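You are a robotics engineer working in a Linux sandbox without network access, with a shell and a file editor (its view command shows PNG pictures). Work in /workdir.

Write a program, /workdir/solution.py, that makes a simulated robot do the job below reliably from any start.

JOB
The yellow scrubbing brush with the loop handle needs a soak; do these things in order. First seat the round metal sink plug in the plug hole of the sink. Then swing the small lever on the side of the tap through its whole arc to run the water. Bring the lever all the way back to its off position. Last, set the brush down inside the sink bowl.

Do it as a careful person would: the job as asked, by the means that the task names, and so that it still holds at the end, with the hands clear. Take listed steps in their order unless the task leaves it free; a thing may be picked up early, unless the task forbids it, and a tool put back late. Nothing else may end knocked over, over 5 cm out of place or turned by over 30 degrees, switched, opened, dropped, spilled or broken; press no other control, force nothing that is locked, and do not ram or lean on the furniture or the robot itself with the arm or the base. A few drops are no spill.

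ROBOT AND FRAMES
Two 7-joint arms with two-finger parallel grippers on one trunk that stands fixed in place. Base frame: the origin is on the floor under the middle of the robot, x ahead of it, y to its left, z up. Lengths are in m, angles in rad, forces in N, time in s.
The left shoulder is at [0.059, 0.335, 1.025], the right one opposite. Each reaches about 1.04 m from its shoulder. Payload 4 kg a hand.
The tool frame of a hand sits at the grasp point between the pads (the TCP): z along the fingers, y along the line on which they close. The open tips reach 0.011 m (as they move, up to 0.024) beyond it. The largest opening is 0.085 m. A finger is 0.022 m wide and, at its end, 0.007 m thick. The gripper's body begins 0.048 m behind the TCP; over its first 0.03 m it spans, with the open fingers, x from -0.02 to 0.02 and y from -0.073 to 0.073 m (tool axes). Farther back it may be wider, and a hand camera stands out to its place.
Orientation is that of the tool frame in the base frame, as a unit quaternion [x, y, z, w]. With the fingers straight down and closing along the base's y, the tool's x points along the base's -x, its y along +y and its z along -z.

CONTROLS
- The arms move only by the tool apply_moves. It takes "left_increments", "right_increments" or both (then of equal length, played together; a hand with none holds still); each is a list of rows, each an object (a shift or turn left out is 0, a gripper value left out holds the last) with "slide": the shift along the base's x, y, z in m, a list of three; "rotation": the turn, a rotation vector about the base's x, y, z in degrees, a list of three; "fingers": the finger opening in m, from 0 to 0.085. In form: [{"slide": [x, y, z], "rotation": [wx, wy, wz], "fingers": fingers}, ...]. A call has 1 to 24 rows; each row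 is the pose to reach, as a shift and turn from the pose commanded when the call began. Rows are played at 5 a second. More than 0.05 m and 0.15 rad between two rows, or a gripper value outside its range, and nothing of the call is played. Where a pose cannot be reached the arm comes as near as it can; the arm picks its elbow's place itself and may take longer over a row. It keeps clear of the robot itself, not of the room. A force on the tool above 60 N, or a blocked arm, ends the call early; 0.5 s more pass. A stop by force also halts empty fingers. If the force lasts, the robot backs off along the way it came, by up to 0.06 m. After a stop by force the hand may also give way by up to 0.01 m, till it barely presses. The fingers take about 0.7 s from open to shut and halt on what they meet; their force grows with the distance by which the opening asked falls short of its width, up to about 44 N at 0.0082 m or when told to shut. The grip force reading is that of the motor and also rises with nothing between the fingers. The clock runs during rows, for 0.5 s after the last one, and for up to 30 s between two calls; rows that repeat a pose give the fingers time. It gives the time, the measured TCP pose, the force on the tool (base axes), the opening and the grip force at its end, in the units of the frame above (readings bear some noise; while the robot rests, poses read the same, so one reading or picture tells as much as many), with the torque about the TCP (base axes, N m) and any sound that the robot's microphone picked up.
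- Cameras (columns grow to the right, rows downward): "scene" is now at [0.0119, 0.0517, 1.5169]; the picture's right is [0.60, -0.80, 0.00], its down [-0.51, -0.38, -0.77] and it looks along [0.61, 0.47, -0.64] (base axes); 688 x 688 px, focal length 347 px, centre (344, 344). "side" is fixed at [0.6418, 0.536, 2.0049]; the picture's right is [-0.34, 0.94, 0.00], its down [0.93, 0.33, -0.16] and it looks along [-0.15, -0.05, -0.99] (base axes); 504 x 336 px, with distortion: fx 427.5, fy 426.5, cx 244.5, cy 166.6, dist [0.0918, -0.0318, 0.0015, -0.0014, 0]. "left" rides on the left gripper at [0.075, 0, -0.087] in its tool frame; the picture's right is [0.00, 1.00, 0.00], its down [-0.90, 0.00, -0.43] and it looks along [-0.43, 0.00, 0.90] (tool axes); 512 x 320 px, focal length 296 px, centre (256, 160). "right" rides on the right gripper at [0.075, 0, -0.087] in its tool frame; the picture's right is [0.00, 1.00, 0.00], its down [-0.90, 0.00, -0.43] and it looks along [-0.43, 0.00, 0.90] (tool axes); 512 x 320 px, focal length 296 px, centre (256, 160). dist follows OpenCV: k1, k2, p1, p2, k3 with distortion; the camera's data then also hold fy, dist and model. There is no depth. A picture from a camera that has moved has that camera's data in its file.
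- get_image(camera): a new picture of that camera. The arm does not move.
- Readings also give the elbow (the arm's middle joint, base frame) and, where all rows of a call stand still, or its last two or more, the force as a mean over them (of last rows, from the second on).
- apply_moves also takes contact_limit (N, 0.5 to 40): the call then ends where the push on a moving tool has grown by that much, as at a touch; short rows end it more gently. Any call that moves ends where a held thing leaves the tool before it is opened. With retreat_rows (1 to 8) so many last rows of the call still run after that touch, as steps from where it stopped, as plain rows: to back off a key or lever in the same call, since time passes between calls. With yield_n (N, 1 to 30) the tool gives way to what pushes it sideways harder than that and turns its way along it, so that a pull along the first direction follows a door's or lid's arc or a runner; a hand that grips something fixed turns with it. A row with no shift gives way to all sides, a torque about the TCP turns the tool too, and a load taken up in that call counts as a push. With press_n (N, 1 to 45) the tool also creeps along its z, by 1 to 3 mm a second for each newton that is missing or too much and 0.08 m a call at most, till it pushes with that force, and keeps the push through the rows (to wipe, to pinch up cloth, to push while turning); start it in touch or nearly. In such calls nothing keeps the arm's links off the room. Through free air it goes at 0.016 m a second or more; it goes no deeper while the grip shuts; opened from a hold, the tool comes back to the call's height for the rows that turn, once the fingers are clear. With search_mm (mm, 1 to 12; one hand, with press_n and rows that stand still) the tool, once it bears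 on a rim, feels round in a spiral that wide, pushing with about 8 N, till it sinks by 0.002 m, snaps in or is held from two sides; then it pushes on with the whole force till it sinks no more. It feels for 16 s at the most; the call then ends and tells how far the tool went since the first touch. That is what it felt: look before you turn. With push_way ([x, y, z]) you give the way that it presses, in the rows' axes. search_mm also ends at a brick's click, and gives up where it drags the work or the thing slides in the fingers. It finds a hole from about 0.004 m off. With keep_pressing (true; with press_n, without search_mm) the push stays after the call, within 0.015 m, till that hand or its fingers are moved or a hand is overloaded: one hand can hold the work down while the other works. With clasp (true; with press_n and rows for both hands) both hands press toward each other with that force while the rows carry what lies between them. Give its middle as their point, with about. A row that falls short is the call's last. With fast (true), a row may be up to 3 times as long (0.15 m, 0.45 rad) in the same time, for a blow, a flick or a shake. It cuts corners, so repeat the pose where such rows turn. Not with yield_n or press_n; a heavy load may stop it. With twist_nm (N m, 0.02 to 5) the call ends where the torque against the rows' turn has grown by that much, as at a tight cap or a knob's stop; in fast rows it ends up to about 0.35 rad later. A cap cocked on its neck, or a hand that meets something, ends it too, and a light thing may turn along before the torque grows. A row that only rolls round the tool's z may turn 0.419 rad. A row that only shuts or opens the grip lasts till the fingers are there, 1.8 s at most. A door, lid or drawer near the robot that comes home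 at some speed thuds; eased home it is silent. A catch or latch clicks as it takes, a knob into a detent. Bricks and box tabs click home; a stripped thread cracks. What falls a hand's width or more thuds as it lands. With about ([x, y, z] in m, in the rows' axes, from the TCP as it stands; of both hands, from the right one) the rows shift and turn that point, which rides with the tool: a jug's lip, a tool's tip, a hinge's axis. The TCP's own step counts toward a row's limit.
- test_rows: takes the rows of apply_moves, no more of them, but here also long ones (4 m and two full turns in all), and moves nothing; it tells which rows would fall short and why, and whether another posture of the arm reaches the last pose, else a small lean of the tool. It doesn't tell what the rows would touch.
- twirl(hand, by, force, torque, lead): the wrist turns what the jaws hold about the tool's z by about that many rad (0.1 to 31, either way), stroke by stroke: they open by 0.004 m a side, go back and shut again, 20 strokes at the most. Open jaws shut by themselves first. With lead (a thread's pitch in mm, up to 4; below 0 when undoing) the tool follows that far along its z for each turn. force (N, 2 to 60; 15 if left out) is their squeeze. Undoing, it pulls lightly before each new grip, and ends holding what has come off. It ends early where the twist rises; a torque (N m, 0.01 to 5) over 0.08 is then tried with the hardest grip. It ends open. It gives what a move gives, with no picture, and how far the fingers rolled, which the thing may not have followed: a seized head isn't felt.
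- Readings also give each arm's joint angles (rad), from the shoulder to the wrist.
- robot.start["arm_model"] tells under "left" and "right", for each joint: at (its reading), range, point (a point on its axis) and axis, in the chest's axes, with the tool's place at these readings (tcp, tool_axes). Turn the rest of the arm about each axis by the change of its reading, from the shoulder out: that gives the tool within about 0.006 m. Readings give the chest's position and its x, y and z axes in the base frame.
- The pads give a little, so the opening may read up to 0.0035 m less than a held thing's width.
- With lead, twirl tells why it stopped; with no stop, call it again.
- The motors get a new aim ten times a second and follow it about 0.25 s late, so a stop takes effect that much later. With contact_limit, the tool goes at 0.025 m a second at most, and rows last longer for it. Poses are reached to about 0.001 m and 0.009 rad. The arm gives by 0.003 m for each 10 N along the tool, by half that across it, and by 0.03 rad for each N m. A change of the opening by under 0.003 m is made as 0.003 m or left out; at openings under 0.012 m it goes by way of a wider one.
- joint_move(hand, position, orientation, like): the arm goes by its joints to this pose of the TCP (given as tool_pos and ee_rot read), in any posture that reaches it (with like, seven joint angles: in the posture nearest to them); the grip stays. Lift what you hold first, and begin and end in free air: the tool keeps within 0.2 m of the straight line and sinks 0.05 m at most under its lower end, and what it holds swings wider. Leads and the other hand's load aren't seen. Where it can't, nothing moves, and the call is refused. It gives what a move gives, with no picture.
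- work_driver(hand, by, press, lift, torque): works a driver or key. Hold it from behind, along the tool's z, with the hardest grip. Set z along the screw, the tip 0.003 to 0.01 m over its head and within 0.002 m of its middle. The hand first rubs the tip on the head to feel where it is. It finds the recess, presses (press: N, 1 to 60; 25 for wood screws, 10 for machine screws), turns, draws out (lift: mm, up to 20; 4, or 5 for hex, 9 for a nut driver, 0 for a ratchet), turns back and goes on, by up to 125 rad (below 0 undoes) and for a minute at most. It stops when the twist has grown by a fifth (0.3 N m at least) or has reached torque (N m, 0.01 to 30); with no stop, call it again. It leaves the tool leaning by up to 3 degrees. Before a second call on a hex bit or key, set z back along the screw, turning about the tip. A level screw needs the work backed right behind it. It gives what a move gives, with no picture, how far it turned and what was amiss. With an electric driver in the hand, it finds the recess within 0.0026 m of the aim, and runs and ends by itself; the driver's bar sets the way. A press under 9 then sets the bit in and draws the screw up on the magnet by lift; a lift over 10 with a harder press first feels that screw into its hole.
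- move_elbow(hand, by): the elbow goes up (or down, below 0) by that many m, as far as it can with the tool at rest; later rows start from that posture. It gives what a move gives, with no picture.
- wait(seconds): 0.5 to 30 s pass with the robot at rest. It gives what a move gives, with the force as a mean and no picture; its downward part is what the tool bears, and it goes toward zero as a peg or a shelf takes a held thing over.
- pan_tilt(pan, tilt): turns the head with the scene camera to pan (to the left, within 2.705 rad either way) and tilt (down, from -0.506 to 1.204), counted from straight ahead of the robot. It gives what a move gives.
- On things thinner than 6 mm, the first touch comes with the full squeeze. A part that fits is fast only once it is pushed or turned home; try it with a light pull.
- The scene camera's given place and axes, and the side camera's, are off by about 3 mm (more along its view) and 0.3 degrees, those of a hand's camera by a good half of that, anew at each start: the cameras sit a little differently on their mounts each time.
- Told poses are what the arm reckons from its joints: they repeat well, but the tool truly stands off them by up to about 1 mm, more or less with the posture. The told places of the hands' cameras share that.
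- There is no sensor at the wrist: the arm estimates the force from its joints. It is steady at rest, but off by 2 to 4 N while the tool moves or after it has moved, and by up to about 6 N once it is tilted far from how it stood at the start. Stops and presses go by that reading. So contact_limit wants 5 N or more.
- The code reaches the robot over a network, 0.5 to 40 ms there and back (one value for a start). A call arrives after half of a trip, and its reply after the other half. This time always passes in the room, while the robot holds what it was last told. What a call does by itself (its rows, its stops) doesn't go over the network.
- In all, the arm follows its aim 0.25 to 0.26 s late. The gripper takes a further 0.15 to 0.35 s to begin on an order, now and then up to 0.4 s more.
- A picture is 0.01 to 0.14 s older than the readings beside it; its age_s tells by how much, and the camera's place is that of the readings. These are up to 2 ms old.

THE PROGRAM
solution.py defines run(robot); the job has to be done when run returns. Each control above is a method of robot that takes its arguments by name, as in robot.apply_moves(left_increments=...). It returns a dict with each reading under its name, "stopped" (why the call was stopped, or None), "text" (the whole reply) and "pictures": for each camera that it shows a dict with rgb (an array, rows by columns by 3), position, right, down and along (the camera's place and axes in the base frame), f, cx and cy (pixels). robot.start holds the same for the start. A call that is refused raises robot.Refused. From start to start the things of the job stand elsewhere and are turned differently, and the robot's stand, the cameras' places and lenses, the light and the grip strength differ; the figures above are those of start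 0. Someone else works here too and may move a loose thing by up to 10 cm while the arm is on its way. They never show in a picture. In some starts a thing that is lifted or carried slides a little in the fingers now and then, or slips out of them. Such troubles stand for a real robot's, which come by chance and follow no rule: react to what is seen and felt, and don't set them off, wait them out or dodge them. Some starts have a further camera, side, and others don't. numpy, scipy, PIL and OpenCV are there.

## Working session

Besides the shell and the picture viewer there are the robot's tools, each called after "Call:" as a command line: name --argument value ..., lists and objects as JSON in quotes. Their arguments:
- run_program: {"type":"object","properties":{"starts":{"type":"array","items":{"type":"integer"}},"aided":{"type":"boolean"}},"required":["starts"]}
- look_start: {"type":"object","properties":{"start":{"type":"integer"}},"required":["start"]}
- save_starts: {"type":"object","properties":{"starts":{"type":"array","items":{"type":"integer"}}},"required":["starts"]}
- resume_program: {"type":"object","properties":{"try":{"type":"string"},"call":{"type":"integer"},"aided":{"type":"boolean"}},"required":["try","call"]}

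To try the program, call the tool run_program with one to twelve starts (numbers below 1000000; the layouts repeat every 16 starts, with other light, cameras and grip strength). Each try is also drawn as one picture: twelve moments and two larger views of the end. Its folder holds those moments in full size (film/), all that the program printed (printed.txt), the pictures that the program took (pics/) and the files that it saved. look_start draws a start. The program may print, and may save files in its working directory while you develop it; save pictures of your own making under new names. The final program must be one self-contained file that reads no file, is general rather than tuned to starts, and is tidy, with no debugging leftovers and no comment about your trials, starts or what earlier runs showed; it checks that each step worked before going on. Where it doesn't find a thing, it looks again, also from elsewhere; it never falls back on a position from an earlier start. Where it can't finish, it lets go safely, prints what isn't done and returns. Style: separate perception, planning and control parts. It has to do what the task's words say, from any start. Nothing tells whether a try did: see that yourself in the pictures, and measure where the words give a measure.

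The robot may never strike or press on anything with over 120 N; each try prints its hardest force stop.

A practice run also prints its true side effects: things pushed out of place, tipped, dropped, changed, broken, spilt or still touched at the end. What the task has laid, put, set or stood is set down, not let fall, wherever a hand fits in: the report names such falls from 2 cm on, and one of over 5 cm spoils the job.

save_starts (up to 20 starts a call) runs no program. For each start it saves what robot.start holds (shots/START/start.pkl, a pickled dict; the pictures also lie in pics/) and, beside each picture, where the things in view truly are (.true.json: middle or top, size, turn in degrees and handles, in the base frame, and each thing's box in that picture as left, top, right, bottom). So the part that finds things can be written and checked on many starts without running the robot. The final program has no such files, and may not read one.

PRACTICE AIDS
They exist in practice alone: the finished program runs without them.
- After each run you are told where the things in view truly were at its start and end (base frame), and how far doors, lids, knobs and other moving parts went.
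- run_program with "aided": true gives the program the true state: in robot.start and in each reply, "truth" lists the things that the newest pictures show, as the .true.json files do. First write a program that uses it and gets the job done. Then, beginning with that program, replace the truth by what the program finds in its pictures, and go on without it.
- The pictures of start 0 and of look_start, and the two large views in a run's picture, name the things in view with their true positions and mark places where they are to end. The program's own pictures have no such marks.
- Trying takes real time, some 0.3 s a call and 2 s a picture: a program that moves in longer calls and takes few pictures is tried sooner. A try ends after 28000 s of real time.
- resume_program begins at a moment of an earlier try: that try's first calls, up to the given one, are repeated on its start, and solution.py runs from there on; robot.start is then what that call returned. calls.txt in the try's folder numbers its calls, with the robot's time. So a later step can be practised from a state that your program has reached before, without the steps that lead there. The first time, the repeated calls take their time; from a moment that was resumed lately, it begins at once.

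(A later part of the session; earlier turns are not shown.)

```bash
        worktop = np.where((beside > 0) & (over > 0), np.hypot(beside, over), np.maximum(beside, over))
        fixed = np.minimum(np.minimum(worktop, local[:, 2]), WALL - local[:, 1])
        others = np.vstack([self.spout, *self.things.values()])
        loose = (length(spheres[:, None, :3] - others[:, :3]) - others[:, 3]).min(1)
        return (np.minimum(fixed, loose) - spheres[:, 3]).min()

    def rate(self, poses, body):
        """The least gap and the least ease over some poses of the tool."""
        gap = ease = np.inf
        for pose in poses:
            elbow, wrist, _, here = self.posture(pose)
            gap = min(gap, self.gap(np.vstack([placed(body, pose), arm_body(self.shoulder, elbow, wrist)])))
            ease = min(ease, here)
        return gap, ease

    def merit(self, poses, body):
        """Up to 2 for poses with room to spare and far from the arm's limits; below 0 for impossible ones."""
        gap, ease = self.rate(poses, body)
        if gap < 0.004 or ease < 0:
            return min(gap - 0.004, ease)
        return min(gap / 0.045, 1) + min(ease / 0.45, 1)

    @staticmethod
    def working_body(opening, load=NOTHING):
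        """The hand at work: its fingertips, and what they hold, are meant to come close to things."""
        body = hand_body(opening)
        body[:, 3] -= np.interp(body[:, 2], [-0.06, 0.01], [0, 0.028])
        return np.vstack([body, load - [0, 0, 0, 0.015]])

    def sweep(self, start, goal, spacing):
        """Rows along a line, turning the way that keeps the last joint off its stop and a held thing level."""
        (yaw0, lean0), (yaw1, lean1) = yaw_and_lean(start.R), yaw_and_lean(goal.R)
        around = (bearing(goal.p - self.shoulder) - bearing(start.p - self.shoulder) + np.pi) % (2 * np.pi) - np.pi
        expected = around - (self.posture(goal)[2] - self.posture(start)[2])
        swing = expected + (yaw1 - yaw0 - expected + np.pi) % (2 * np.pi) - np.pi
        count = int(max(1, np.ceil(length(goal.p - start.p) / spacing),
                        np.ceil((abs(swing) + length(lean1 - lean0)) / ROW_TURN)))
        return [Pose(start.p + (goal.p - start.p) * share, turn(UP, yaw0 + swing * share)
                     @ Rotation.from_rotvec(lean0 + (lean1 - lean0) * share).as_matrix() @ STRAIGHT_DOWN)
                for share in np.arange(1, count + 1) / count]

    def route(self, start, goal, body, spacing=ROW_SHIFT):
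        """Rows from one pose to another: direct if that is clear, else higher up and farther from the wall."""
        gap_wanted, ease_wanted = np.minimum(self.rate([start, goal], body), (GOOD_GAP, 0.05)) - [0.004, 0.05]
        top = max(start.p[2], goal.p[2])
        detours = [[]]
        for rise, pull in sorted(itertools.product((0, 0.04, 0.09, 0.15, 0.22), (0, 0.05, 0.11, 0.18)), key=sum):
            first, last = (pose.shifted((top + rise - pose.p[2]) * UP) for pose in (start, goal))
            back = -pull * self.sink.R[:, 1]
            detours += [[first, last.shifted(back)], [first.shifted(back), last],
                        [first.shifted(back), last.shifted(back)]] if pull else [[first, last]]
        fallback = (0.0, None)
        for detour in detours:
            stops = [start] + detour + [goal]
            rows = [row for a, b in zip(stops, stops[1:]) if length(a.p - b.p) + np.abs(a.R - b.R).max() > 1e-6
                    for row in self.sweep(a, b, spacing)] or [goal]
            gap, ease = self.rate(rows, body)
            if gap >= gap_wanted and ease >= ease_wanted:
                return rows
            if gap > fallback[0] and ease > ease_wanted - 0.15:
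                fallback = (gap, rows)
        if fallback[1] is None:
            raise Trouble("no clear route")
        return fallback[1]

    def best(self, options, poses_of, body, what):
        """The option of most merit among pairs of a cost and an option."""
        top, choice = 0, None
        for cost, option in sorted(options, key=lambda pair: pair[0]):
            if 12 - cost <= top:
                break
            merit = self.merit(poses_of(option), body)
            if merit > 0 and 10 + merit - cost > top:
                top, choice = 10 + merit - cost, option
        if choice is None:
            raise Trouble(f"the hand cannot reach {what}")
        return choice

    def view(self, target, distance, wanted_yaw=None):
        """A pose from which the hand's camera looks down on a point."""
        outward = bearing(target - self.shoulder)
        wanted_yaw = outward - rad(30) if wanted_yaw is None else wanted_yaw
        options = [(abs(swing) / 2 + abs(tilt - rad(15)) + 3 * abs(extra),
                    Pose(target, pointing_down(wanted_yaw + swing, tilt)).backed(distance + extra))
                   for swing in rad(np.arange(-180, 180, 15)) for tilt in rad([-25, -10, 5, 15, 25, 35, 45])
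                   for extra in (0, 0.06)]
        return self.best(options, lambda pose: [pose], hand_body(0.085), "a place to look from")

    def plug_grasp(self, plug):
        """By the knob, leaning about the line on which the fingers close."""
        wanted = bearing(plug.p - self.shoulder) - rad(35)
        options = []
        for swing, tilt in itertools.product(rad(np.arange(-180, 180, 15)), rad([15, 22, 8, 0, -8, -15, -22])):
            tool = Pose(plug.at(KNOB), pointing_down(wanted + swing, tilt)).backed(0.0155)
            options.append((abs(swing) / 3 + 2 * abs(tilt - rad(15)), tool))
        tool = self.best(options, lambda pose: [pose, pose.backed(0.05), pose.backed(0.11), pose.shifted(0.05 * UP)],
                         self.working_body(0.045), "the plug")
        return Grasp(plug.inverse().times(tool), 0.045)

    def brush_grasp(self, brush):
        """By the handle's bar; a brush on its side by the upper edge of its plate and bristles."""
        standing = brush.R[2, 2] > 0.7
        upper = np.sign(brush.R[2, 1])
        point, inward = (BRUSH_GRIP, -UP) if standing else (np.array([0, 0.02 * upper, 0.0185]), -upper * Y)
        rolls = rad(np.arange(-32, 33, 8)) if standing else rad([-10, 0, 10])
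        options = []
        for pitch, roll, nose in itertools.product(rad(np.arange(-40, 41, 8)), rolls, (1, -1)):
            orientation = turn(X, roll) @ turn(Y if standing else UP, pitch) @ axes_from(inward, nose * X)
            hold = Pose(point, orientation).backed(0.006 if standing else 0.012)
            options.append((0.6 * abs(pitch) + 1.3 * abs(roll), hold))

        def poses_of(hold):
            tool = brush.times(hold)
            return [tool, tool.backed(0.06), tool.backed(0.13), tool.shifted(0.05 * UP)]

        opening = 0.06 if standing else 0.07
        return Grasp(self.best(options, poses_of, self.working_body(opening), "the brush"), opening)

    def plug_seat(self, hold):
        """The plug's pose in the hole, turned so that the arm keeps away from the spout and the rim."""
        hand_yaw, _ = yaw_and_lean(hold.R)
        wanted = bearing(self.sink.R[:, 1]) - rad(25) - hand_yaw
        options = [(abs(swing) / 2, Pose(self.sink.p, turn(UP, wanted + swing)))
                   for swing in rad(np.arange(-180, 180, 10))]

        def poses_of(seat):
            tool = seat.times(hold)
            return [tool, tool.backed(0.07), self.over_hole(tool.R)]

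        return self.best(options, poses_of, self.working_body(0.045), "the plug hole")

    def over_hole(self, orientation):
        """The pose from which the camera sees the hole past a plug in the hand."""
        return Pose(self.sink.p - orientation @ [0.044, 0, 0.14], orientation)

    def brush_place(self, hold, roll):
        """The brush's pose on the bowl's floor, clear of the plug and the walls, with room for the hand."""
        options = []
        for x, y, yaw in grid(np.arange(-0.15, 0.151, 0.0375), np.arange(-0.13, 0.08, 0.035), rad(np.arange(0, 360, 15))):
            brush = resting_brush(*self.sink.at([x, y, 0])[:2], yaw + bearing(self.sink.R[:, 0]), roll, self.sink.p[2])
            local = self.sink.local(brush.at(BRUSH_CORNERS))
            spine = self.sink.local(brush.at(BRUSH_BODY[:, :3]))
            free = min(bowl_margin(local).min(), length(spine[:, :2]).min() - 0.018 - PLUG_RADIUS)
            if free > 0.018:
                options.append((max(0, 0.045 - free) * 25, brush))

        def poses_of(brush):
            tool = brush.times(hold)
            return [tool, tool.backed(0.08), tool.shifted(0.12 * UP)]

        return self.best(options, poses_of, self.working_body(0.06), "a free place in the bowl")

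    def lever_fork(self):
        """The orientation in which the parted fingers straddle the lever from its free side, camera on top."""
        mid_arc = self.tap.R @ turn(X, rad(20)) @ UP
        options = []
        for swing, dip in itertools.product(rad(np.arange(22, 63, 4)), rad(np.arange(12, 41, 4))):
            z = self.tap.R @ [-np.cos(swing) * np.cos(dip), np.sin(swing) * np.cos(dip), -np.sin(dip)]
            options.append((2 * abs(swing - rad(38)) + 2 * abs(dip - rad(24)), axes_from(z, mid_arc)))

        def poses_of(orientation):
            poses = [lever_pose(self.tap, angle, orientation) for angle in rad([-6, 20, 45])]
            return poses + [pose.backed(0.08) for pose in poses]

        return self.best(options, poses_of, self.working_body(0.045), "the lever")

    def lane(self, tool, thing):
        """On the worktop far from the bowl: a first stop along the free strip near the front edge, else None."""
        x, y, _ = self.sink.local(thing.p)
        far = abs(x) - BOWL_HALF_WIDTH - 0.2
        if far < 0.03:
            return None
        inward = np.clip(y, WORKTOP_FRONT + 0.1, WORKTOP_FRONT + 0.155) - y
        return tool.shifted(self.sink.R @ [-np.sign(x) * min(far, 0.2), inward, 0])


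E
cat > src/5_control.py <<'E'
# ======================================================================================
# Control
# ======================================================================================

ARM_STIFFNESS = 1700
HELD_OPENING = 0.011


class Slipped(Trouble):
    """What the hand held has left it."""


class Link:
    """The robot, with its newest readings."""

    def __init__(self, robot):
        self.robot, self.readings = robot, dict(robot.start)

    def call(self, name, **arguments):
        try:
            reply = getattr(self.robot, name)(**arguments)
        except self.robot.Refused as refusal:
            raise Trouble(f"{name} was refused: {refusal}") from None
        self.readings.update(reply)
        return reply


class Arm:
    """One arm. Rows count from the commanded pose, so that is kept here as aim."""

    def __init__(self, link, side):
        self.link, self.side = link, side
        chest = Pose(np.array(link.readings["chest position"]), np.array(link.readings["chest axes"]).T)
        self.shoulder = chest.at(link.readings["arm_model"][side]["point"][1])
        self.aim = self.pose
        self.holding = False

    def reading(self, name):
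        return np.array(self.link.readings[f"{self.side}_{name}"], float)

    @property
    def pose(self):
        return Pose(self.reading("tool_pos"), Rotation.from_quat(self.reading("ee_rot")).as_matrix())

    @property
    def opening(self):
        return float(self.reading("opening"))

    @property
    def force(self):
        return self.reading("force")

    def body(self):
        pose = self.pose
        return np.vstack([placed(hand_body(self.opening), pose),
                          arm_body(self.shoulder, self.reading("elbow"), pose.backed(WRIST_TO_TCP).p)])

    def play(self, poses, fingers=None, touch=None):
        """Go through the poses. Tells whether a touch of that many newtons ended it early."""
        calls = -(-len(poses) // 24)
        for part in np.array_split(np.arange(len(poses)), calls):
            path = [self.aim] + [poses[i] for i in part]
            rows = [{"slide": (pose.p - self.aim.p).tolist(),
                     "rotation": np.degrees(rotation_vector(pose.R @ self.aim.R.T)).tolist()} for pose in path[1:]]
            if fingers is not None:
                rows[0]["fingers"] = float(fingers)
            limits = {"contact_limit": float(touch)} if touch else {}
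            stopped = self.link.call("apply_moves", **{f"{self.side}_increments": rows}, **limits)["stopped"]
            touched = bool(stopped and touch and "as was asked" in stopped)
            self.aim = self._reached(path) if touched else self.pose if stopped else path[-1]
            if self.holding and self.opening < HELD_OPENING or self.holding and stopped and "left the" in stopped:
                self.holding = False
                raise Slipped("it slipped out of the fingers")
            if touched:
                return True
            if stopped:
                raise Trouble(stopped)
        return False

    def _reached(self, path):
        rows = [row for a, b in zip(path, path[1:]) for row in straight(a, b, 0.0002)]
        return min(rows, key=lambda row: length(row.p - self.pose.p))

    def follow(self, poses, fingers=None, within=0.003):
        """Go through free air, and make sure of having arrived."""
        self.play(poses, fingers)
        goal = poses[-1]
        for _ in range(2):
            if length(goal.p - self.pose.p) <= within and length(rotation_vector(goal.R @ self.pose.R.T)) < 0.025:
                return
            if length(goal.p - self.pose.p) > 0.04:
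                break
            self.aim = self.pose
            self.play(straight(self.aim, goal, 0.02))
        if length(goal.p - self.pose.p) > 0.006:
            self.aim = self.pose
            raise Trouble("the arm fell short of a pose")

    def move(self, goal, fingers=None, spacing=ROW_SHIFT, within=0.003):
        self.follow(straight(self.aim, goal, spacing), fingers, within)

    def feel(self, goal, force, spacing):
        """Go towards a pose till something is touched. Tells whether it was."""
        return self.play(straight(self.aim, goal, spacing), touch=force)

    def nudge(self, shift, spacing=0.002):
        """Shift the aim while in touch with something, where the tool need not follow."""
        self.play(straight(self.aim, self.aim.shifted(shift), spacing))

    def press_down(self, force):
        """From a touch: push down with this force, then ease off again."""
        start, at_rest = self.aim, self.force[2]
        while (missing := force - (self.force[2] - at_rest)) > 2 and start.p[2] - self.aim.p[2] < 0.042:
            self.nudge(-np.clip(missing / ARM_STIFFNESS, 0.002, 0.014) * UP)
        self.nudge((self.pose.p[2] - self.aim.p[2]) * UP, 0.005)

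    def resists_pull(self):
        """Whether what the hand holds stays put under a light pull upwards."""
        height = self.pose.p[2]
        self.nudge(0.0035 * UP)
        risen = self.pose.p[2] - height
        self.nudge(-0.0035 * UP)
        return risen < 0.0016

    def grip(self):
        self.play([self.aim], fingers=0)
        self.holding = self.opening >= HELD_OPENING

    def release(self, opening):
        self.holding = False
        self.play([self.aim], fingers=opening)

    def swing_aside(self, angle):
        """Swing about the shoulder, drawn in and high up."""
        out = (self.aim.p - self.shoulder) * [1, 1, 0]
        height = max(self.aim.p[2], self.shoulder[2] + 0.2)
        count = int(np.ceil(abs(angle) / ROW_TURN))
        rows = []
        for share in np.arange(1, count + 1) / count:
            swing = turn(UP, angle * share)
            place = self.shoulder + swing @ (out + share * (0.33 * unit(out) - out))
            place[2] = self.aim.p[2] + share * (height - self.aim.p[2])
            rows += straight(rows[-1] if rows else self.aim, Pose(place, swing @ self.aim.R))
        self.follow(rows, within=0.01)


class Eyes:
    """Takes pictures with the head's camera and the working hand's."""

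    def __init__(self, link, arm, other_arm):
        self.link, self.arm, self.other_arm = link, arm, other_arm
        self.first_gaze = self.gaze = tuple(link.readings["head pan, tilt"])

    def hand(self, hidden=NOTHING):
        shot = self.link.call("get_image", camera=self.arm.side)["pictures"][self.arm.side]
        return Picture(shot, np.vstack([placed(finger_body(self.arm.opening), self.arm.pose), hidden]))

    def head(self, pan=0.0, tilt=0.0):
        gaze = (self.first_gaze[0] + pan, float(np.clip(self.first_gaze[1] + tilt, -0.5, 1.2)))
        if gaze != self.gaze:
            self.link.call("pan_tilt", pan=gaze[0], tilt=gaze[1])
            self.link.call("wait", seconds=0.5)
            self.gaze = gaze
        shot = self.link.call("get_image", camera="scene")["pictures"]["scene"]
        return Picture(shot, np.vstack([self.arm.body(), self.other_arm.body()]))


E
cat > src/6_job.py <<'E'
# ======================================================================================
# The job
# ======================================================================================

# What differs between the plug and the brush when they are looked for and picked up.
Kind = namedtuple("Kind", "name body mark find sure plan_grasp look_distance widths")
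PLUG = Kind("plug", PLUG_BODY, KNOB, find_plugs, 0.3, Planner.plug_grasp, 0.11, (0.014, 0.026))
BRUSH = Kind("brush", BRUSH_BODY, BRUSH_GRIP, find_brushes, 0.5, Planner.brush_grasp, 0.14, (0.016, 0.05))

ATTEMPTS = 6
SEATING_FORCE = 42
FORK_OPEN, FORK_NARROW = 0.045, 0.026
LEAST_ARC, OFF_TOLERANCE = rad(30), rad(2.5)


class Job:
    def __init__(self, robot):
        self.link = Link(robot)
        self.arm, self.other_arm = Arm(self.link, "left"), Arm(self.link, "right")
        self.eyes = Eyes(self.link, self.arm, self.other_arm)
        self.planner = Planner(self.arm.shoulder)
        self.seen_at = {}
        self.load = NOTHING

    # ---- getting about

    def go(self, goal, fingers=None, within=0.003):
        opening = max(self.arm.opening, fingers or 0)
        body = self.planner.working_body(opening, self.load if self.arm.holding else NOTHING)
        rows = self.planner.route(self.arm.aim, goal, body, 0.03 if self.arm.holding else ROW_SHIFT)
        self.arm.follow(rows, fingers, within)

    def look_down_on(self, target, distance):
        self.go(self.planner.view(target, distance), fingers=0.085)
        return self.eyes.hand()

    def step_aside(self):
        """Take the hand out of the head camera's view of the sink and the worktop."""
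        outward = bearing(self.planner.sink.p - self.arm.shoulder) + rad(30)
        place = self.arm.shoulder + 0.33 * heading(outward) + 0.2 * UP
        self.go(Pose(place, pointing_down(outward - rad(40), 0)), fingers=0.085, within=0.01)

    # ---- finding things

    def survey(self):
        """Clear the view, then find the sink and its tap: roughly by the head's camera, finely by the hand's."""
        self.other_arm.swing_aside(rad(-50))
        self.arm.swing_aside(rad(60))
        for pan, tilt in ((0, 0), (0.3, 0.1), (-0.35, 0.1), (0.8, 0), (-0.8, 0)):
            overview = self.eyes.head(pan, tilt)
            sink, match = find_sink(overview)
            if match > 0.3 and self.measure_sink(sink, overview):
                self.note_things(overview)
                return
        raise Trouble("the sink was not found")

    def measure_sink(self, rough, overview):
        tap = Pose(rough.at(TAP_ON_SINK), rough.R)
        spout_angle, _ = find_spout([overview], tap)
        self.planner.set_sink(rough, tap, spout_angle)
        pictures = []
        for place, swing in (([-0.06, -0.17, 0.42], -20), ([0.12, -0.15, 0.36], -5)):
            self.go(Pose(rough.at(place), pointing_down(bearing(rough.R[:, 1]) + rad(swing - 15), rad(15))))
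            pictures.append(self.eyes.hand())
        sink, match = refine_sink(pictures, rough)
        self.planner.set_sink(sink, Pose(sink.at(TAP_ON_SINK), sink.R), spout_angle)
        return match > 0.3

    def note(self, kind, pose):
        self.seen_at[kind.name] = pose
        self.planner.things[kind.name] = placed(kind.body, pose)

    def note_things(self, picture):
        for kind in (PLUG, BRUSH):
            pose = self.pick_out(kind, picture)
            if pose is not None:
                self.note(kind, pose)

    def pick_out(self, kind, picture):
        fits = kind.find(picture, self.planner.sink)
        return fits[0][0] if fits and fits[0][1] > kind.sure else None

    def search(self, kind, last_known):
        """Look where a thing last was, then over everything from the head, then place by place with the hand."""
        sink = self.planner.sink
        if last_known is not None:
            pose = self.pick_out(kind, self.look_down_on(last_known, 0.2))
            if pose is not None:
                return pose
        self.step_aside()
        for pan, tilt in ((0, 0), (-0.35, 0.1)):
            for guess, match in kind.find(self.eyes.head(pan, tilt), sink)[:2]:
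                if match > 0.6 * kind.sure:
                    pose = self.try_view(kind, guess.p)
                    if pose is not None:
                        return pose
            self.step_aside()
        spots = [[x, y, 0] for x in (-0.1, 0.1) for y in (-0.11, 0.05)]
        spots += [[x, y, BOWL_DEPTH] for x in (0.33, 0.53, 0.73, -0.36) for y in (-0.24, -0.08, 0.1)]
        for spot in spots:
            pose = self.try_view(kind, sink.at(spot))
            if pose is not None:
                return pose
        raise Trouble(f"the {kind.name} was not found")

    def try_view(self, kind, target):
        try:
            view = self.planner.view(target, 0.22)
        except Trouble:
            return None
        self.go(view, fingers=0.085)
        return self.pick_out(kind, self.eyes.hand())

    # ---- picking up

    def pick_up(self, kind):
        """Take a thing and lift it. Gives the tool's pose in the thing's frame."""
        pose, last_known = self.seen_at.pop(kind.name, None), self.seen_at.pop("lost", None)
        for _ in range(2 * ATTEMPTS):
            self.planner.things.pop(kind.name, None)
            if pose is None:
                pose = self.search(kind, last_known)
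            last_known = pose.p
            grasp = kind.plan_grasp(self.planner, pose)
            pose, arrived = self.approach(kind, pose, grasp)
            if not arrived:
                continue
            self.arm.grip()
            if kind.widths[0] < self.arm.opening < kind.widths[1]:
                hold = pose.inverse().times(self.arm.pose)
                self.load = placed(kind.body, hold.inverse())
                self.arm.move(self.arm.aim.shifted(CARRY_HEIGHT * UP), spacing=0.015)
                return hold
            self.arm.release(grasp.opening)
            self.arm.move(self.arm.aim.backed(0.06))
            pose = None
        raise Trouble(f"the {kind.name} could not be picked up")

    def approach(self, kind, pose, grasp):
        """Bring the open fingers around a thing, looking at it anew on the way. Gives its pose and whether they are there."""
        tool = pose.times(grasp.hold)
        self.planner.things[kind.name] = placed(kind.body, pose)
        self.go(tool.backed(kind.look_distance), fingers=0.085)
        self.planner.things.pop(kind.name)
        for distance, tolerance in ((0.055, 0.035), (0.0, 0.008)):
            expected, pose = pose, self.pick_out(kind, self.eyes.hand())
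            if pose is None:
                return None, False
            pose = self.aligned(kind, pose, expected)
            if length(pose.at(kind.mark) - expected.at(kind.mark)) > tolerance \
                    or length(rotation_vector(pose.R @ expected.R.T)) > 10 * tolerance:
                return pose, False
            tool = pose.times(grasp.hold)
            self.arm.move(tool.backed(0.055), fingers=grasp.opening, within=0.0015)
        touched = self.arm.feel(tool, 8, 0.005)
        if not touched and self.still_there(kind, pose):
            return pose, True
        self.arm.move(self.arm.aim.backed(0.06))
        return None, False

    @staticmethod
    def aligned(kind, pose, expected):
        """The brush looks much alike from both ends: keep to the end that was planned for."""
        if kind is BRUSH and pose.R[:, 0] @ expected.R[:, 0] < 0 and pose.R[2, 2] > 0.7:
            return Pose(pose.p, pose.R @ turn(UP, np.pi))
        return pose

    def still_there(self, kind, pose):
        picture = self.eyes.hand()
        if kind is BRUSH:
            return brush_match(picture, pose) > 0.55
        found, match = track_plug([picture], pose)
        return match > 0.25 and length((found.p - pose.p)[:2]) < 0.005

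    def carry(self, hold, goal):
        stop = self.planner.lane(self.arm.aim, self.arm.aim.times(hold.inverse()))
        if stop is not None:
            self.go(stop)
        self.go(goal)

    def attempt(self, kind, step):
        """Repeat a step with a loose thing till it has worked; what slipped away is looked for where it fell."""
        for _ in range(ATTEMPTS):
            try:
                if step():
                    return
            except Slipped:
                print(f"The {kind.name} slipped out of the fingers; looking for it.")
                under = self.planner.sink.local(self.arm.pose.p)
                under[2] = 0 if bowl_margin(under) > 0 else BOWL_DEPTH
                self.seen_at["lost"] = self.planner.sink.at(under)
                self.arm.move(self.arm.aim.backed(0.04))
        raise Trouble(f"the {kind.name} would not stay where it belongs")

    # ---- the plug

    def seat_plug(self):
        self.attempt(PLUG, self.try_plug)

    def try_plug(self):
        hold = self.pick_up(PLUG)
        tool = self.planner.plug_seat(hold).times(hold)
        self.carry(hold, self.planner.over_hole(tool.R))
        picture = self.eyes.hand()
        hold = self.plug_in_hand(picture, hold)
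        hole, match = find_drain([picture], self.planner.sink)
        hole = hole.p if match > 0.3 else self.planner.sink.p
        for height in (0.04, 0.012):
            held = self.arm.pose.times(hold.inverse())
            self.arm.move(self.arm.pose.shifted(hole + height * UP - held.p), spacing=0.02, within=0.001)
            hold = self.plug_in_hand(self.eyes.hand(), hold)
        held = self.arm.pose.times(hold.inverse())
        self.arm.nudge((hole - held.p) * [1, 1, 0])
        if not self.arm.feel(self.arm.aim.shifted(-0.03 * UP), 6, 0.0015):
            raise Trouble("the plug met no seat")
        self.arm.press_down(SEATING_FORCE)
        fast = self.arm.resists_pull()
        self.arm.press_down(SEATING_FORCE)
        self.arm.release(0.045)
        self.arm.move(self.arm.aim.backed(0.06), spacing=0.02)
        plug = self.plug_at_hole(hole)
        print(f"Plug pressed in; it {'holds' if fast else 'does not hold'} against a light pull.")
        if plug is not None:
            self.note(PLUG, plug)
        return fast and plug is not None and length((plug.p - hole)[:2]) < 0.004

    def plug_in_hand(self, picture, hold):
        plug, match = track_plug([picture], self.arm.pose.times(hold.inverse()))
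        return plug.inverse().times(self.arm.pose) if match > 0.25 else hold

    def plug_at_hole(self, hole):
        plug, match = track_plug([self.eyes.hand()], Pose(hole, np.eye(3)), 0.015)
        return plug if match > 0.25 else None

    # ---- the lever

    def run_water(self):
        fork = self.planner.lever_fork()
        angle = self.measure_tap(fork)
        try:
            for _ in range(3):
                self.throw_lever(fork, angle, 1)
                angle = self.read_lever(fork, lever_angle(self.planner.tap, self.arm.pose.p))
                if angle > LEAST_ARC:
                    print(f"Lever swung to its stop at {np.degrees(angle):.0f} degrees.")
                    return
            raise Trouble("the lever did not go through its arc")
        finally:
            self.shut_lever(fork, angle)

    def shut_lever(self, fork, angle):
        for _ in range(3):
            self.throw_lever(fork, angle, -1)
            angle = self.read_lever(fork, 0.0)
            if angle < OFF_TOLERANCE:
                print(f"Lever back at {np.degrees(angle):.0f} degrees.")
                return
        raise Trouble("the lever is not back at its off position")

    def measure_tap(self, fork):
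        """Find the tap from two sides. Gives the lever's angle."""
        near = lever_pose(self.planner.tap, 0, fork)
        pictures = []
        for view in (near.backed(0.16).shifted(-0.1 * near.R[:, 0] * 0 - 0.1 * self.planner.tap.R[:, 1]), near.backed(0.08)):
            self.go(view, fingers=0.085)
            pictures.append(self.eyes.hand())
        tap, match = find_tap(pictures, self.planner.tap)
        if match < 0.25:
            raise Trouble("the tap was not found")
        self.planner.tap = tap
        return find_lever(pictures, tap)[0]

    def read_lever(self, fork, about):
        self.arm.move(lever_pose(self.planner.tap, about, fork).backed(0.08), fingers=FORK_OPEN)
        return find_lever([self.eyes.hand()], self.planner.tap)[0]

    def throw_lever(self, fork, angle, way):
        """Take the lever between the fingers, without squeezing it, and lead it to its stop; then draw off."""
        tap = self.planner.tap
        around = lever_pose(tap, angle, fork)
        self.arm.move(around.backed(0.05), fingers=FORK_OPEN)
        if self.arm.feel(around, 10, 0.005):
            self.arm.move(around.backed(0.05))
            return
        self.arm.release(FORK_NARROW)
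        reached = angle
        for force in (14, 20, 26, 33, 40):
            start = lever_angle(tap, self.arm.aim.p)
            end = rad(85) if way > 0 else rad(-30)
            arc = [lever_pose(tap, a, fork) for a in np.arange(start, end, way * rad(1.5))[1:]]
            if not arc or not self.arm.play(arc, touch=force):
                break
            before, reached = reached, lever_angle(tap, self.arm.pose.p)
            far_enough = reached > LEAST_ARC if way > 0 else reached < 0
            if far_enough and force > 14 and abs(reached - before) < rad(2.5):
                break
        eased = lever_pose(tap, lever_angle(tap, self.arm.pose.p) - way * rad(5), fork)
        self.arm.play(straight(self.arm.aim, eased, 0.005))
        self.arm.release(FORK_OPEN)
        self.arm.move(eased.backed(0.06), spacing=0.02)

    # ---- the brush

    def place_brush(self):
        self.attempt(BRUSH, self.try_brush)

    def try_brush(self):
        hold = self.pick_up(BRUSH)
        held = self.arm.pose.times(hold.inverse())
        roll = 0 if held.R[2, 2] > 0.7 else row_of(held)[5]
        hold = self.brush_in_hand(hold)
        place = self.planner.brush_place(hold, roll)
        self.carry(hold, place.times(hold).shifted(0.05 * UP))
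        hold = self.brush_in_hand(hold)
        self.arm.move(place.times(hold).shifted(0.02 * UP), spacing=0.015)
        if not self.arm.feel(self.arm.aim.shifted(-0.045 * UP), 6, 0.002):
            raise Trouble("the brush met no floor")
        self.arm.release(min(0.085, self.arm.opening + 0.03))
        self.arm.move(self.arm.aim.backed(0.06), spacing=0.02)
        brush = self.pick_out(BRUSH, self.eyes.hand())
        if brush is None:
            brush = self.search(BRUSH, place.p)
        self.note(BRUSH, brush)
        local = self.planner.sink.local(brush.at(BRUSH_MIDDLE))
        return bowl_margin(local) > 0 and local[2] < BOWL_DEPTH / 2

    def brush_in_hand(self, hold):
        brush, match = track_brush([self.eyes.hand()], self.arm.pose.times(hold.inverse()))
        if match > 0.6:
            hold = brush.inverse().times(self.arm.pose)
            self.load = placed(BRUSH_BODY, hold.inverse())
        return hold

    # ---- the end

    def let_go(self):
        """Set down whatever is still held, and take the hand clear of everything."""
        if self.arm.holding:
            try:
                self.arm.feel(self.arm.aim.shifted(-0.3 * UP), 6, 0.004)
            except Trouble:
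                pass
            self.arm.release(min(0.085, self.arm.opening + 0.03))
            self.arm.move(self.arm.aim.backed(0.06), spacing=0.02)
        if self.planner.sink is not None:
            self.step_aside()


def run(robot):
    job = Job(robot)
    steps = [("find the sink", job.survey), ("seat the plug", job.seat_plug),
             ("run the water and shut it off", job.run_water), ("set the brush in the bowl", job.place_brush)]
    try:
        while steps:
            steps[0][1]()
            steps.pop(0)
        print("The job is done.")
    except Trouble as trouble:
        print(f"Not done: {', '.join(name for name, _ in steps)} ({trouble}).")
    try:
        job.let_go()
    except Trouble as trouble:
        print(f"The hand could not be drawn back ({trouble}).")
E
cat > src/9_dev.py <<'E'


# ---- DEV ONLY
import json as _json, time as _time, sys as _sys
_L = {'n': 0, 'truth': {}, 'log': []}
_call = Link.call
def _r(v, k=1): return np.round(np.array(v, float), k).tolist()
def _dcall(self, name, **a):
    r = _call(self, name, **a); _L['n'] += 1
    _L['truth'] = {t['name']: t for t in r.get('truth') or []} or _L['truth']
    fr = _sys._getframe(1); names = []
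    while fr and len(names) < 5: names.append(fr.f_code.co_name); fr = fr.f_back
    who = '<'.join(n for n in names[1:] if n not in ('follow', 'move', 'run', 'attempt', '<module>'))
    if name == 'get_image':
        _L['log'].append(dict(cam=a['camera'], who=who, t=r['time'], opening=r['left_opening'], pos=r['left_tool_pos'], rot=r['left_ee_rot'], elbow=r['left_elbow'], rpos=r['right_tool_pos'], rrot=r['right_ee_rot'], relbow=r['right_elbow'], truth=r.get('truth')))
        _json.dump(_L['log'], open('log.json', 'w'))
        print(f"  [{_L['n']}] pic {len(_L['log'])} {a['camera']} {who}")
    else:
        X_ = [l for l in r['text'].split('\n') if not l.startswith(('left_', 'right_', 'chest', 'head', 'time', 'left j', 'right j', 'stopped in'))]
        print(f"  [{_L['n']}] t{r['time']} {who} {r['left_tool_pos']} F{r['left_force']} op{r['left_opening']} q{_r(r['left_joint angles'])} e{r['left_elbow'][2]}", ('STOP ' + r['stopped'][:130]) if r['stopped'] else '', ('TEXT ' + str(X_)) if X_ else '')
    return r
Link.call = _dcall
def _wrap(name, key=None):
    f = globals()[name]
    def g(*a, **k):
        t = _time.process_time(); out = f(*a, **k); o = out
        if isinstance(o, list): print('   ', name, 'others', [round(float(x[1]), 2) for x in o[1:5]], end=''); o = o[0] if o else (None, 0)
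        T = _L['truth'].get(key); e = ''
        if isinstance(o[0], Pose):
            row = row_of(o[0]); d = f'{_r(row[:3], 4)} ypr{_r(np.degrees(row[3:]))}'
            if T:
                c = o[0].at({'plug': [0, 0, .0135], 'scrubbing brush': [0, 0, .042]}.get(key, [0, 0, 0]))
                e = f"ERR {_r((c - T.get('centre', T.get('top'))) * 1000)} yaw {T.get('yaw')} tilt {T.get('tilt')}"
        else:
            d = None if o[0] is None else round(float(np.degrees(o[0])), 1); e = f"true {T.get('now')}" if T else ''
        print(f'    = {name} {d} m={float(o[1]):.2f} {e} ({_time.process_time() - t:.1f}s)')
        return out
    globals()[name] = g
for _n, _k in dict(find_sink='kitchen sink plug hole', refine_sink='kitchen sink plug hole', find_drain='kitchen sink plug hole', find_tap=None, find_spout='tap spout', find_lever='tap lever', find_plugs='plug', track_plug='plug', find_brushes='scrubbing brush', track_brush='scrubbing brush').items(): _wrap(_n, _k)
PLUG = PLUG._replace(find=find_plugs); BRUSH = BRUSH._replace(find=find_brushes)
E
cat > build.sh <<'E'
#!/bin/bash
cd /workdir
if [ "$1" = final ]; then cat src/[1-6]_*.py > solution.py; else cat src/[1-6]_*.py src/9_dev.py $2 > solution.py; fi
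python3 -c "import ast;ast.parse(open('solution.py').read())"
E
chmod +x build.sh; ./build.sh
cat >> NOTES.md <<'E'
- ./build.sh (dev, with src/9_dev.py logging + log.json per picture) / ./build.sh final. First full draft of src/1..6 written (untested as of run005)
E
cat > tmp/t2.py <<'E'
exec(open('/workdir/tmp/dev.py').read())
for s in range(16):
    pic=Picture(shot(f'shots/{s}/pics/000_scene.png')); T=truth(s); sink=true_sink(s); t=time.time()
    P=find_plugs(pic,sink); t1=time.time(); B=find_brushes(pic,sink)
    pc=np.array(T['plug']['centre']); bad=[m for p,m in P if length((p.p-pc)[:2])>.04]
    print(s,'plug',mm(P[0][0].p-pc)[:2],round(P[0][1],2),'false',round(max(bad),2),round(t1-t,1),'| brush',mm(B[0][0].at([0,0,.042])-T['scrubbing brush']['centre']),np.degrees(row_of(B[0][0])[[3,5]]).round(),T['scrubbing brush']['yaw'],round(B[0][1],2),round(time.time()-t1,1))
E
python3 tmp/t2.py
```

```text
0 plug [-5.4 -9.9] 0.55 false 0.38 0.8 | brush [-1.5 -6.4  0. ] [-10.   0.] -15.0 0.72 0.4
1 plug [0.5 2. ] 0.46 false 0.21 0.7 | brush [0.1 6.2 0. ] [-77.   0.] -70.0 0.59 0.3
2 plug [-1.3  2.4] 0.63 false 0.26 0.7 | brush [2.2 6.9 0. ] [66.  0.] -104.0 0.75 0.4
3 plug [-5.  -5.1] 0.48 false 0.31 0.7 | brush [ 0.5 -5.1  0. ] [-13.   0.] -21.0 0.71 0.4
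4 plug [-8.1  7.9] 0.5 false 0.29 0.7 | brush [  4.5  10.8 -14.5] [ -65. -119.] -66.0 0.56 0.4
5 plug [ 3.4 -4.6] 0.56 false 0.12 0.7 | brush [ 5.1 -7.1  0. ] [116.   0.] 117.0 0.63 0.4
6 plug [-5.1 -6.8] 0.56 false 0.2 0.8 | brush [-25.6   6.7   0. ] [-26.   0.] -42.0 0.56 0.3
7 plug [-3.1 -3.4] 0.64 false 0.28 0.7 | brush [ 3.1 -6.5  0. ] [141.   0.] 139.0 0.81 0.3
8 plug [-2.   4.3] 0.55 false 0.33 0.8 | brush [0.7 1.  0. ] [92.  0.] 95.0 0.72 0.4
9 plug [-4.1  2.7] 0.59 false 0.21 0.8 | brush [-2.3 -2.7  0. ] [137.   0.] 135.0 0.74 0.4
10 plug [4.  0.2] 0.56 false 0.28 0.7 | brush [8. 0. 0.] [-148.    0.] -147.0 0.78 0.4
11 plug [-0.  -1.2] 0.57 false 0.15 0.8 | brush [0.7 2.5 0. ] [23.  0.] 23.0 0.39 0.4
12 plug [ 2.7 -6.2] 0.56 false 0.23 0.7 | brush [ 3.5 -8.1  0. ] [-42.   0.] -42.0 0.86 0.4
13 plug [-6.2  5.6] 0.57 false 0.34 0.7 | brush [-6.2  6.5  0. ] [-79.   0.] -80.0 0.68 0.3
14 plug [4.6 1.6] 0.5 false 0.3 0.7 | brush [15.3 -4.9  0. ] [-23.   0.] 150.0 0.75 0.4
15 plug [1.5 3. ] 0.39 false 0.37 0.7 | brush [-0.6 -2.5  0. ] [-37.   0.] -44.0 0.74 0.4
```

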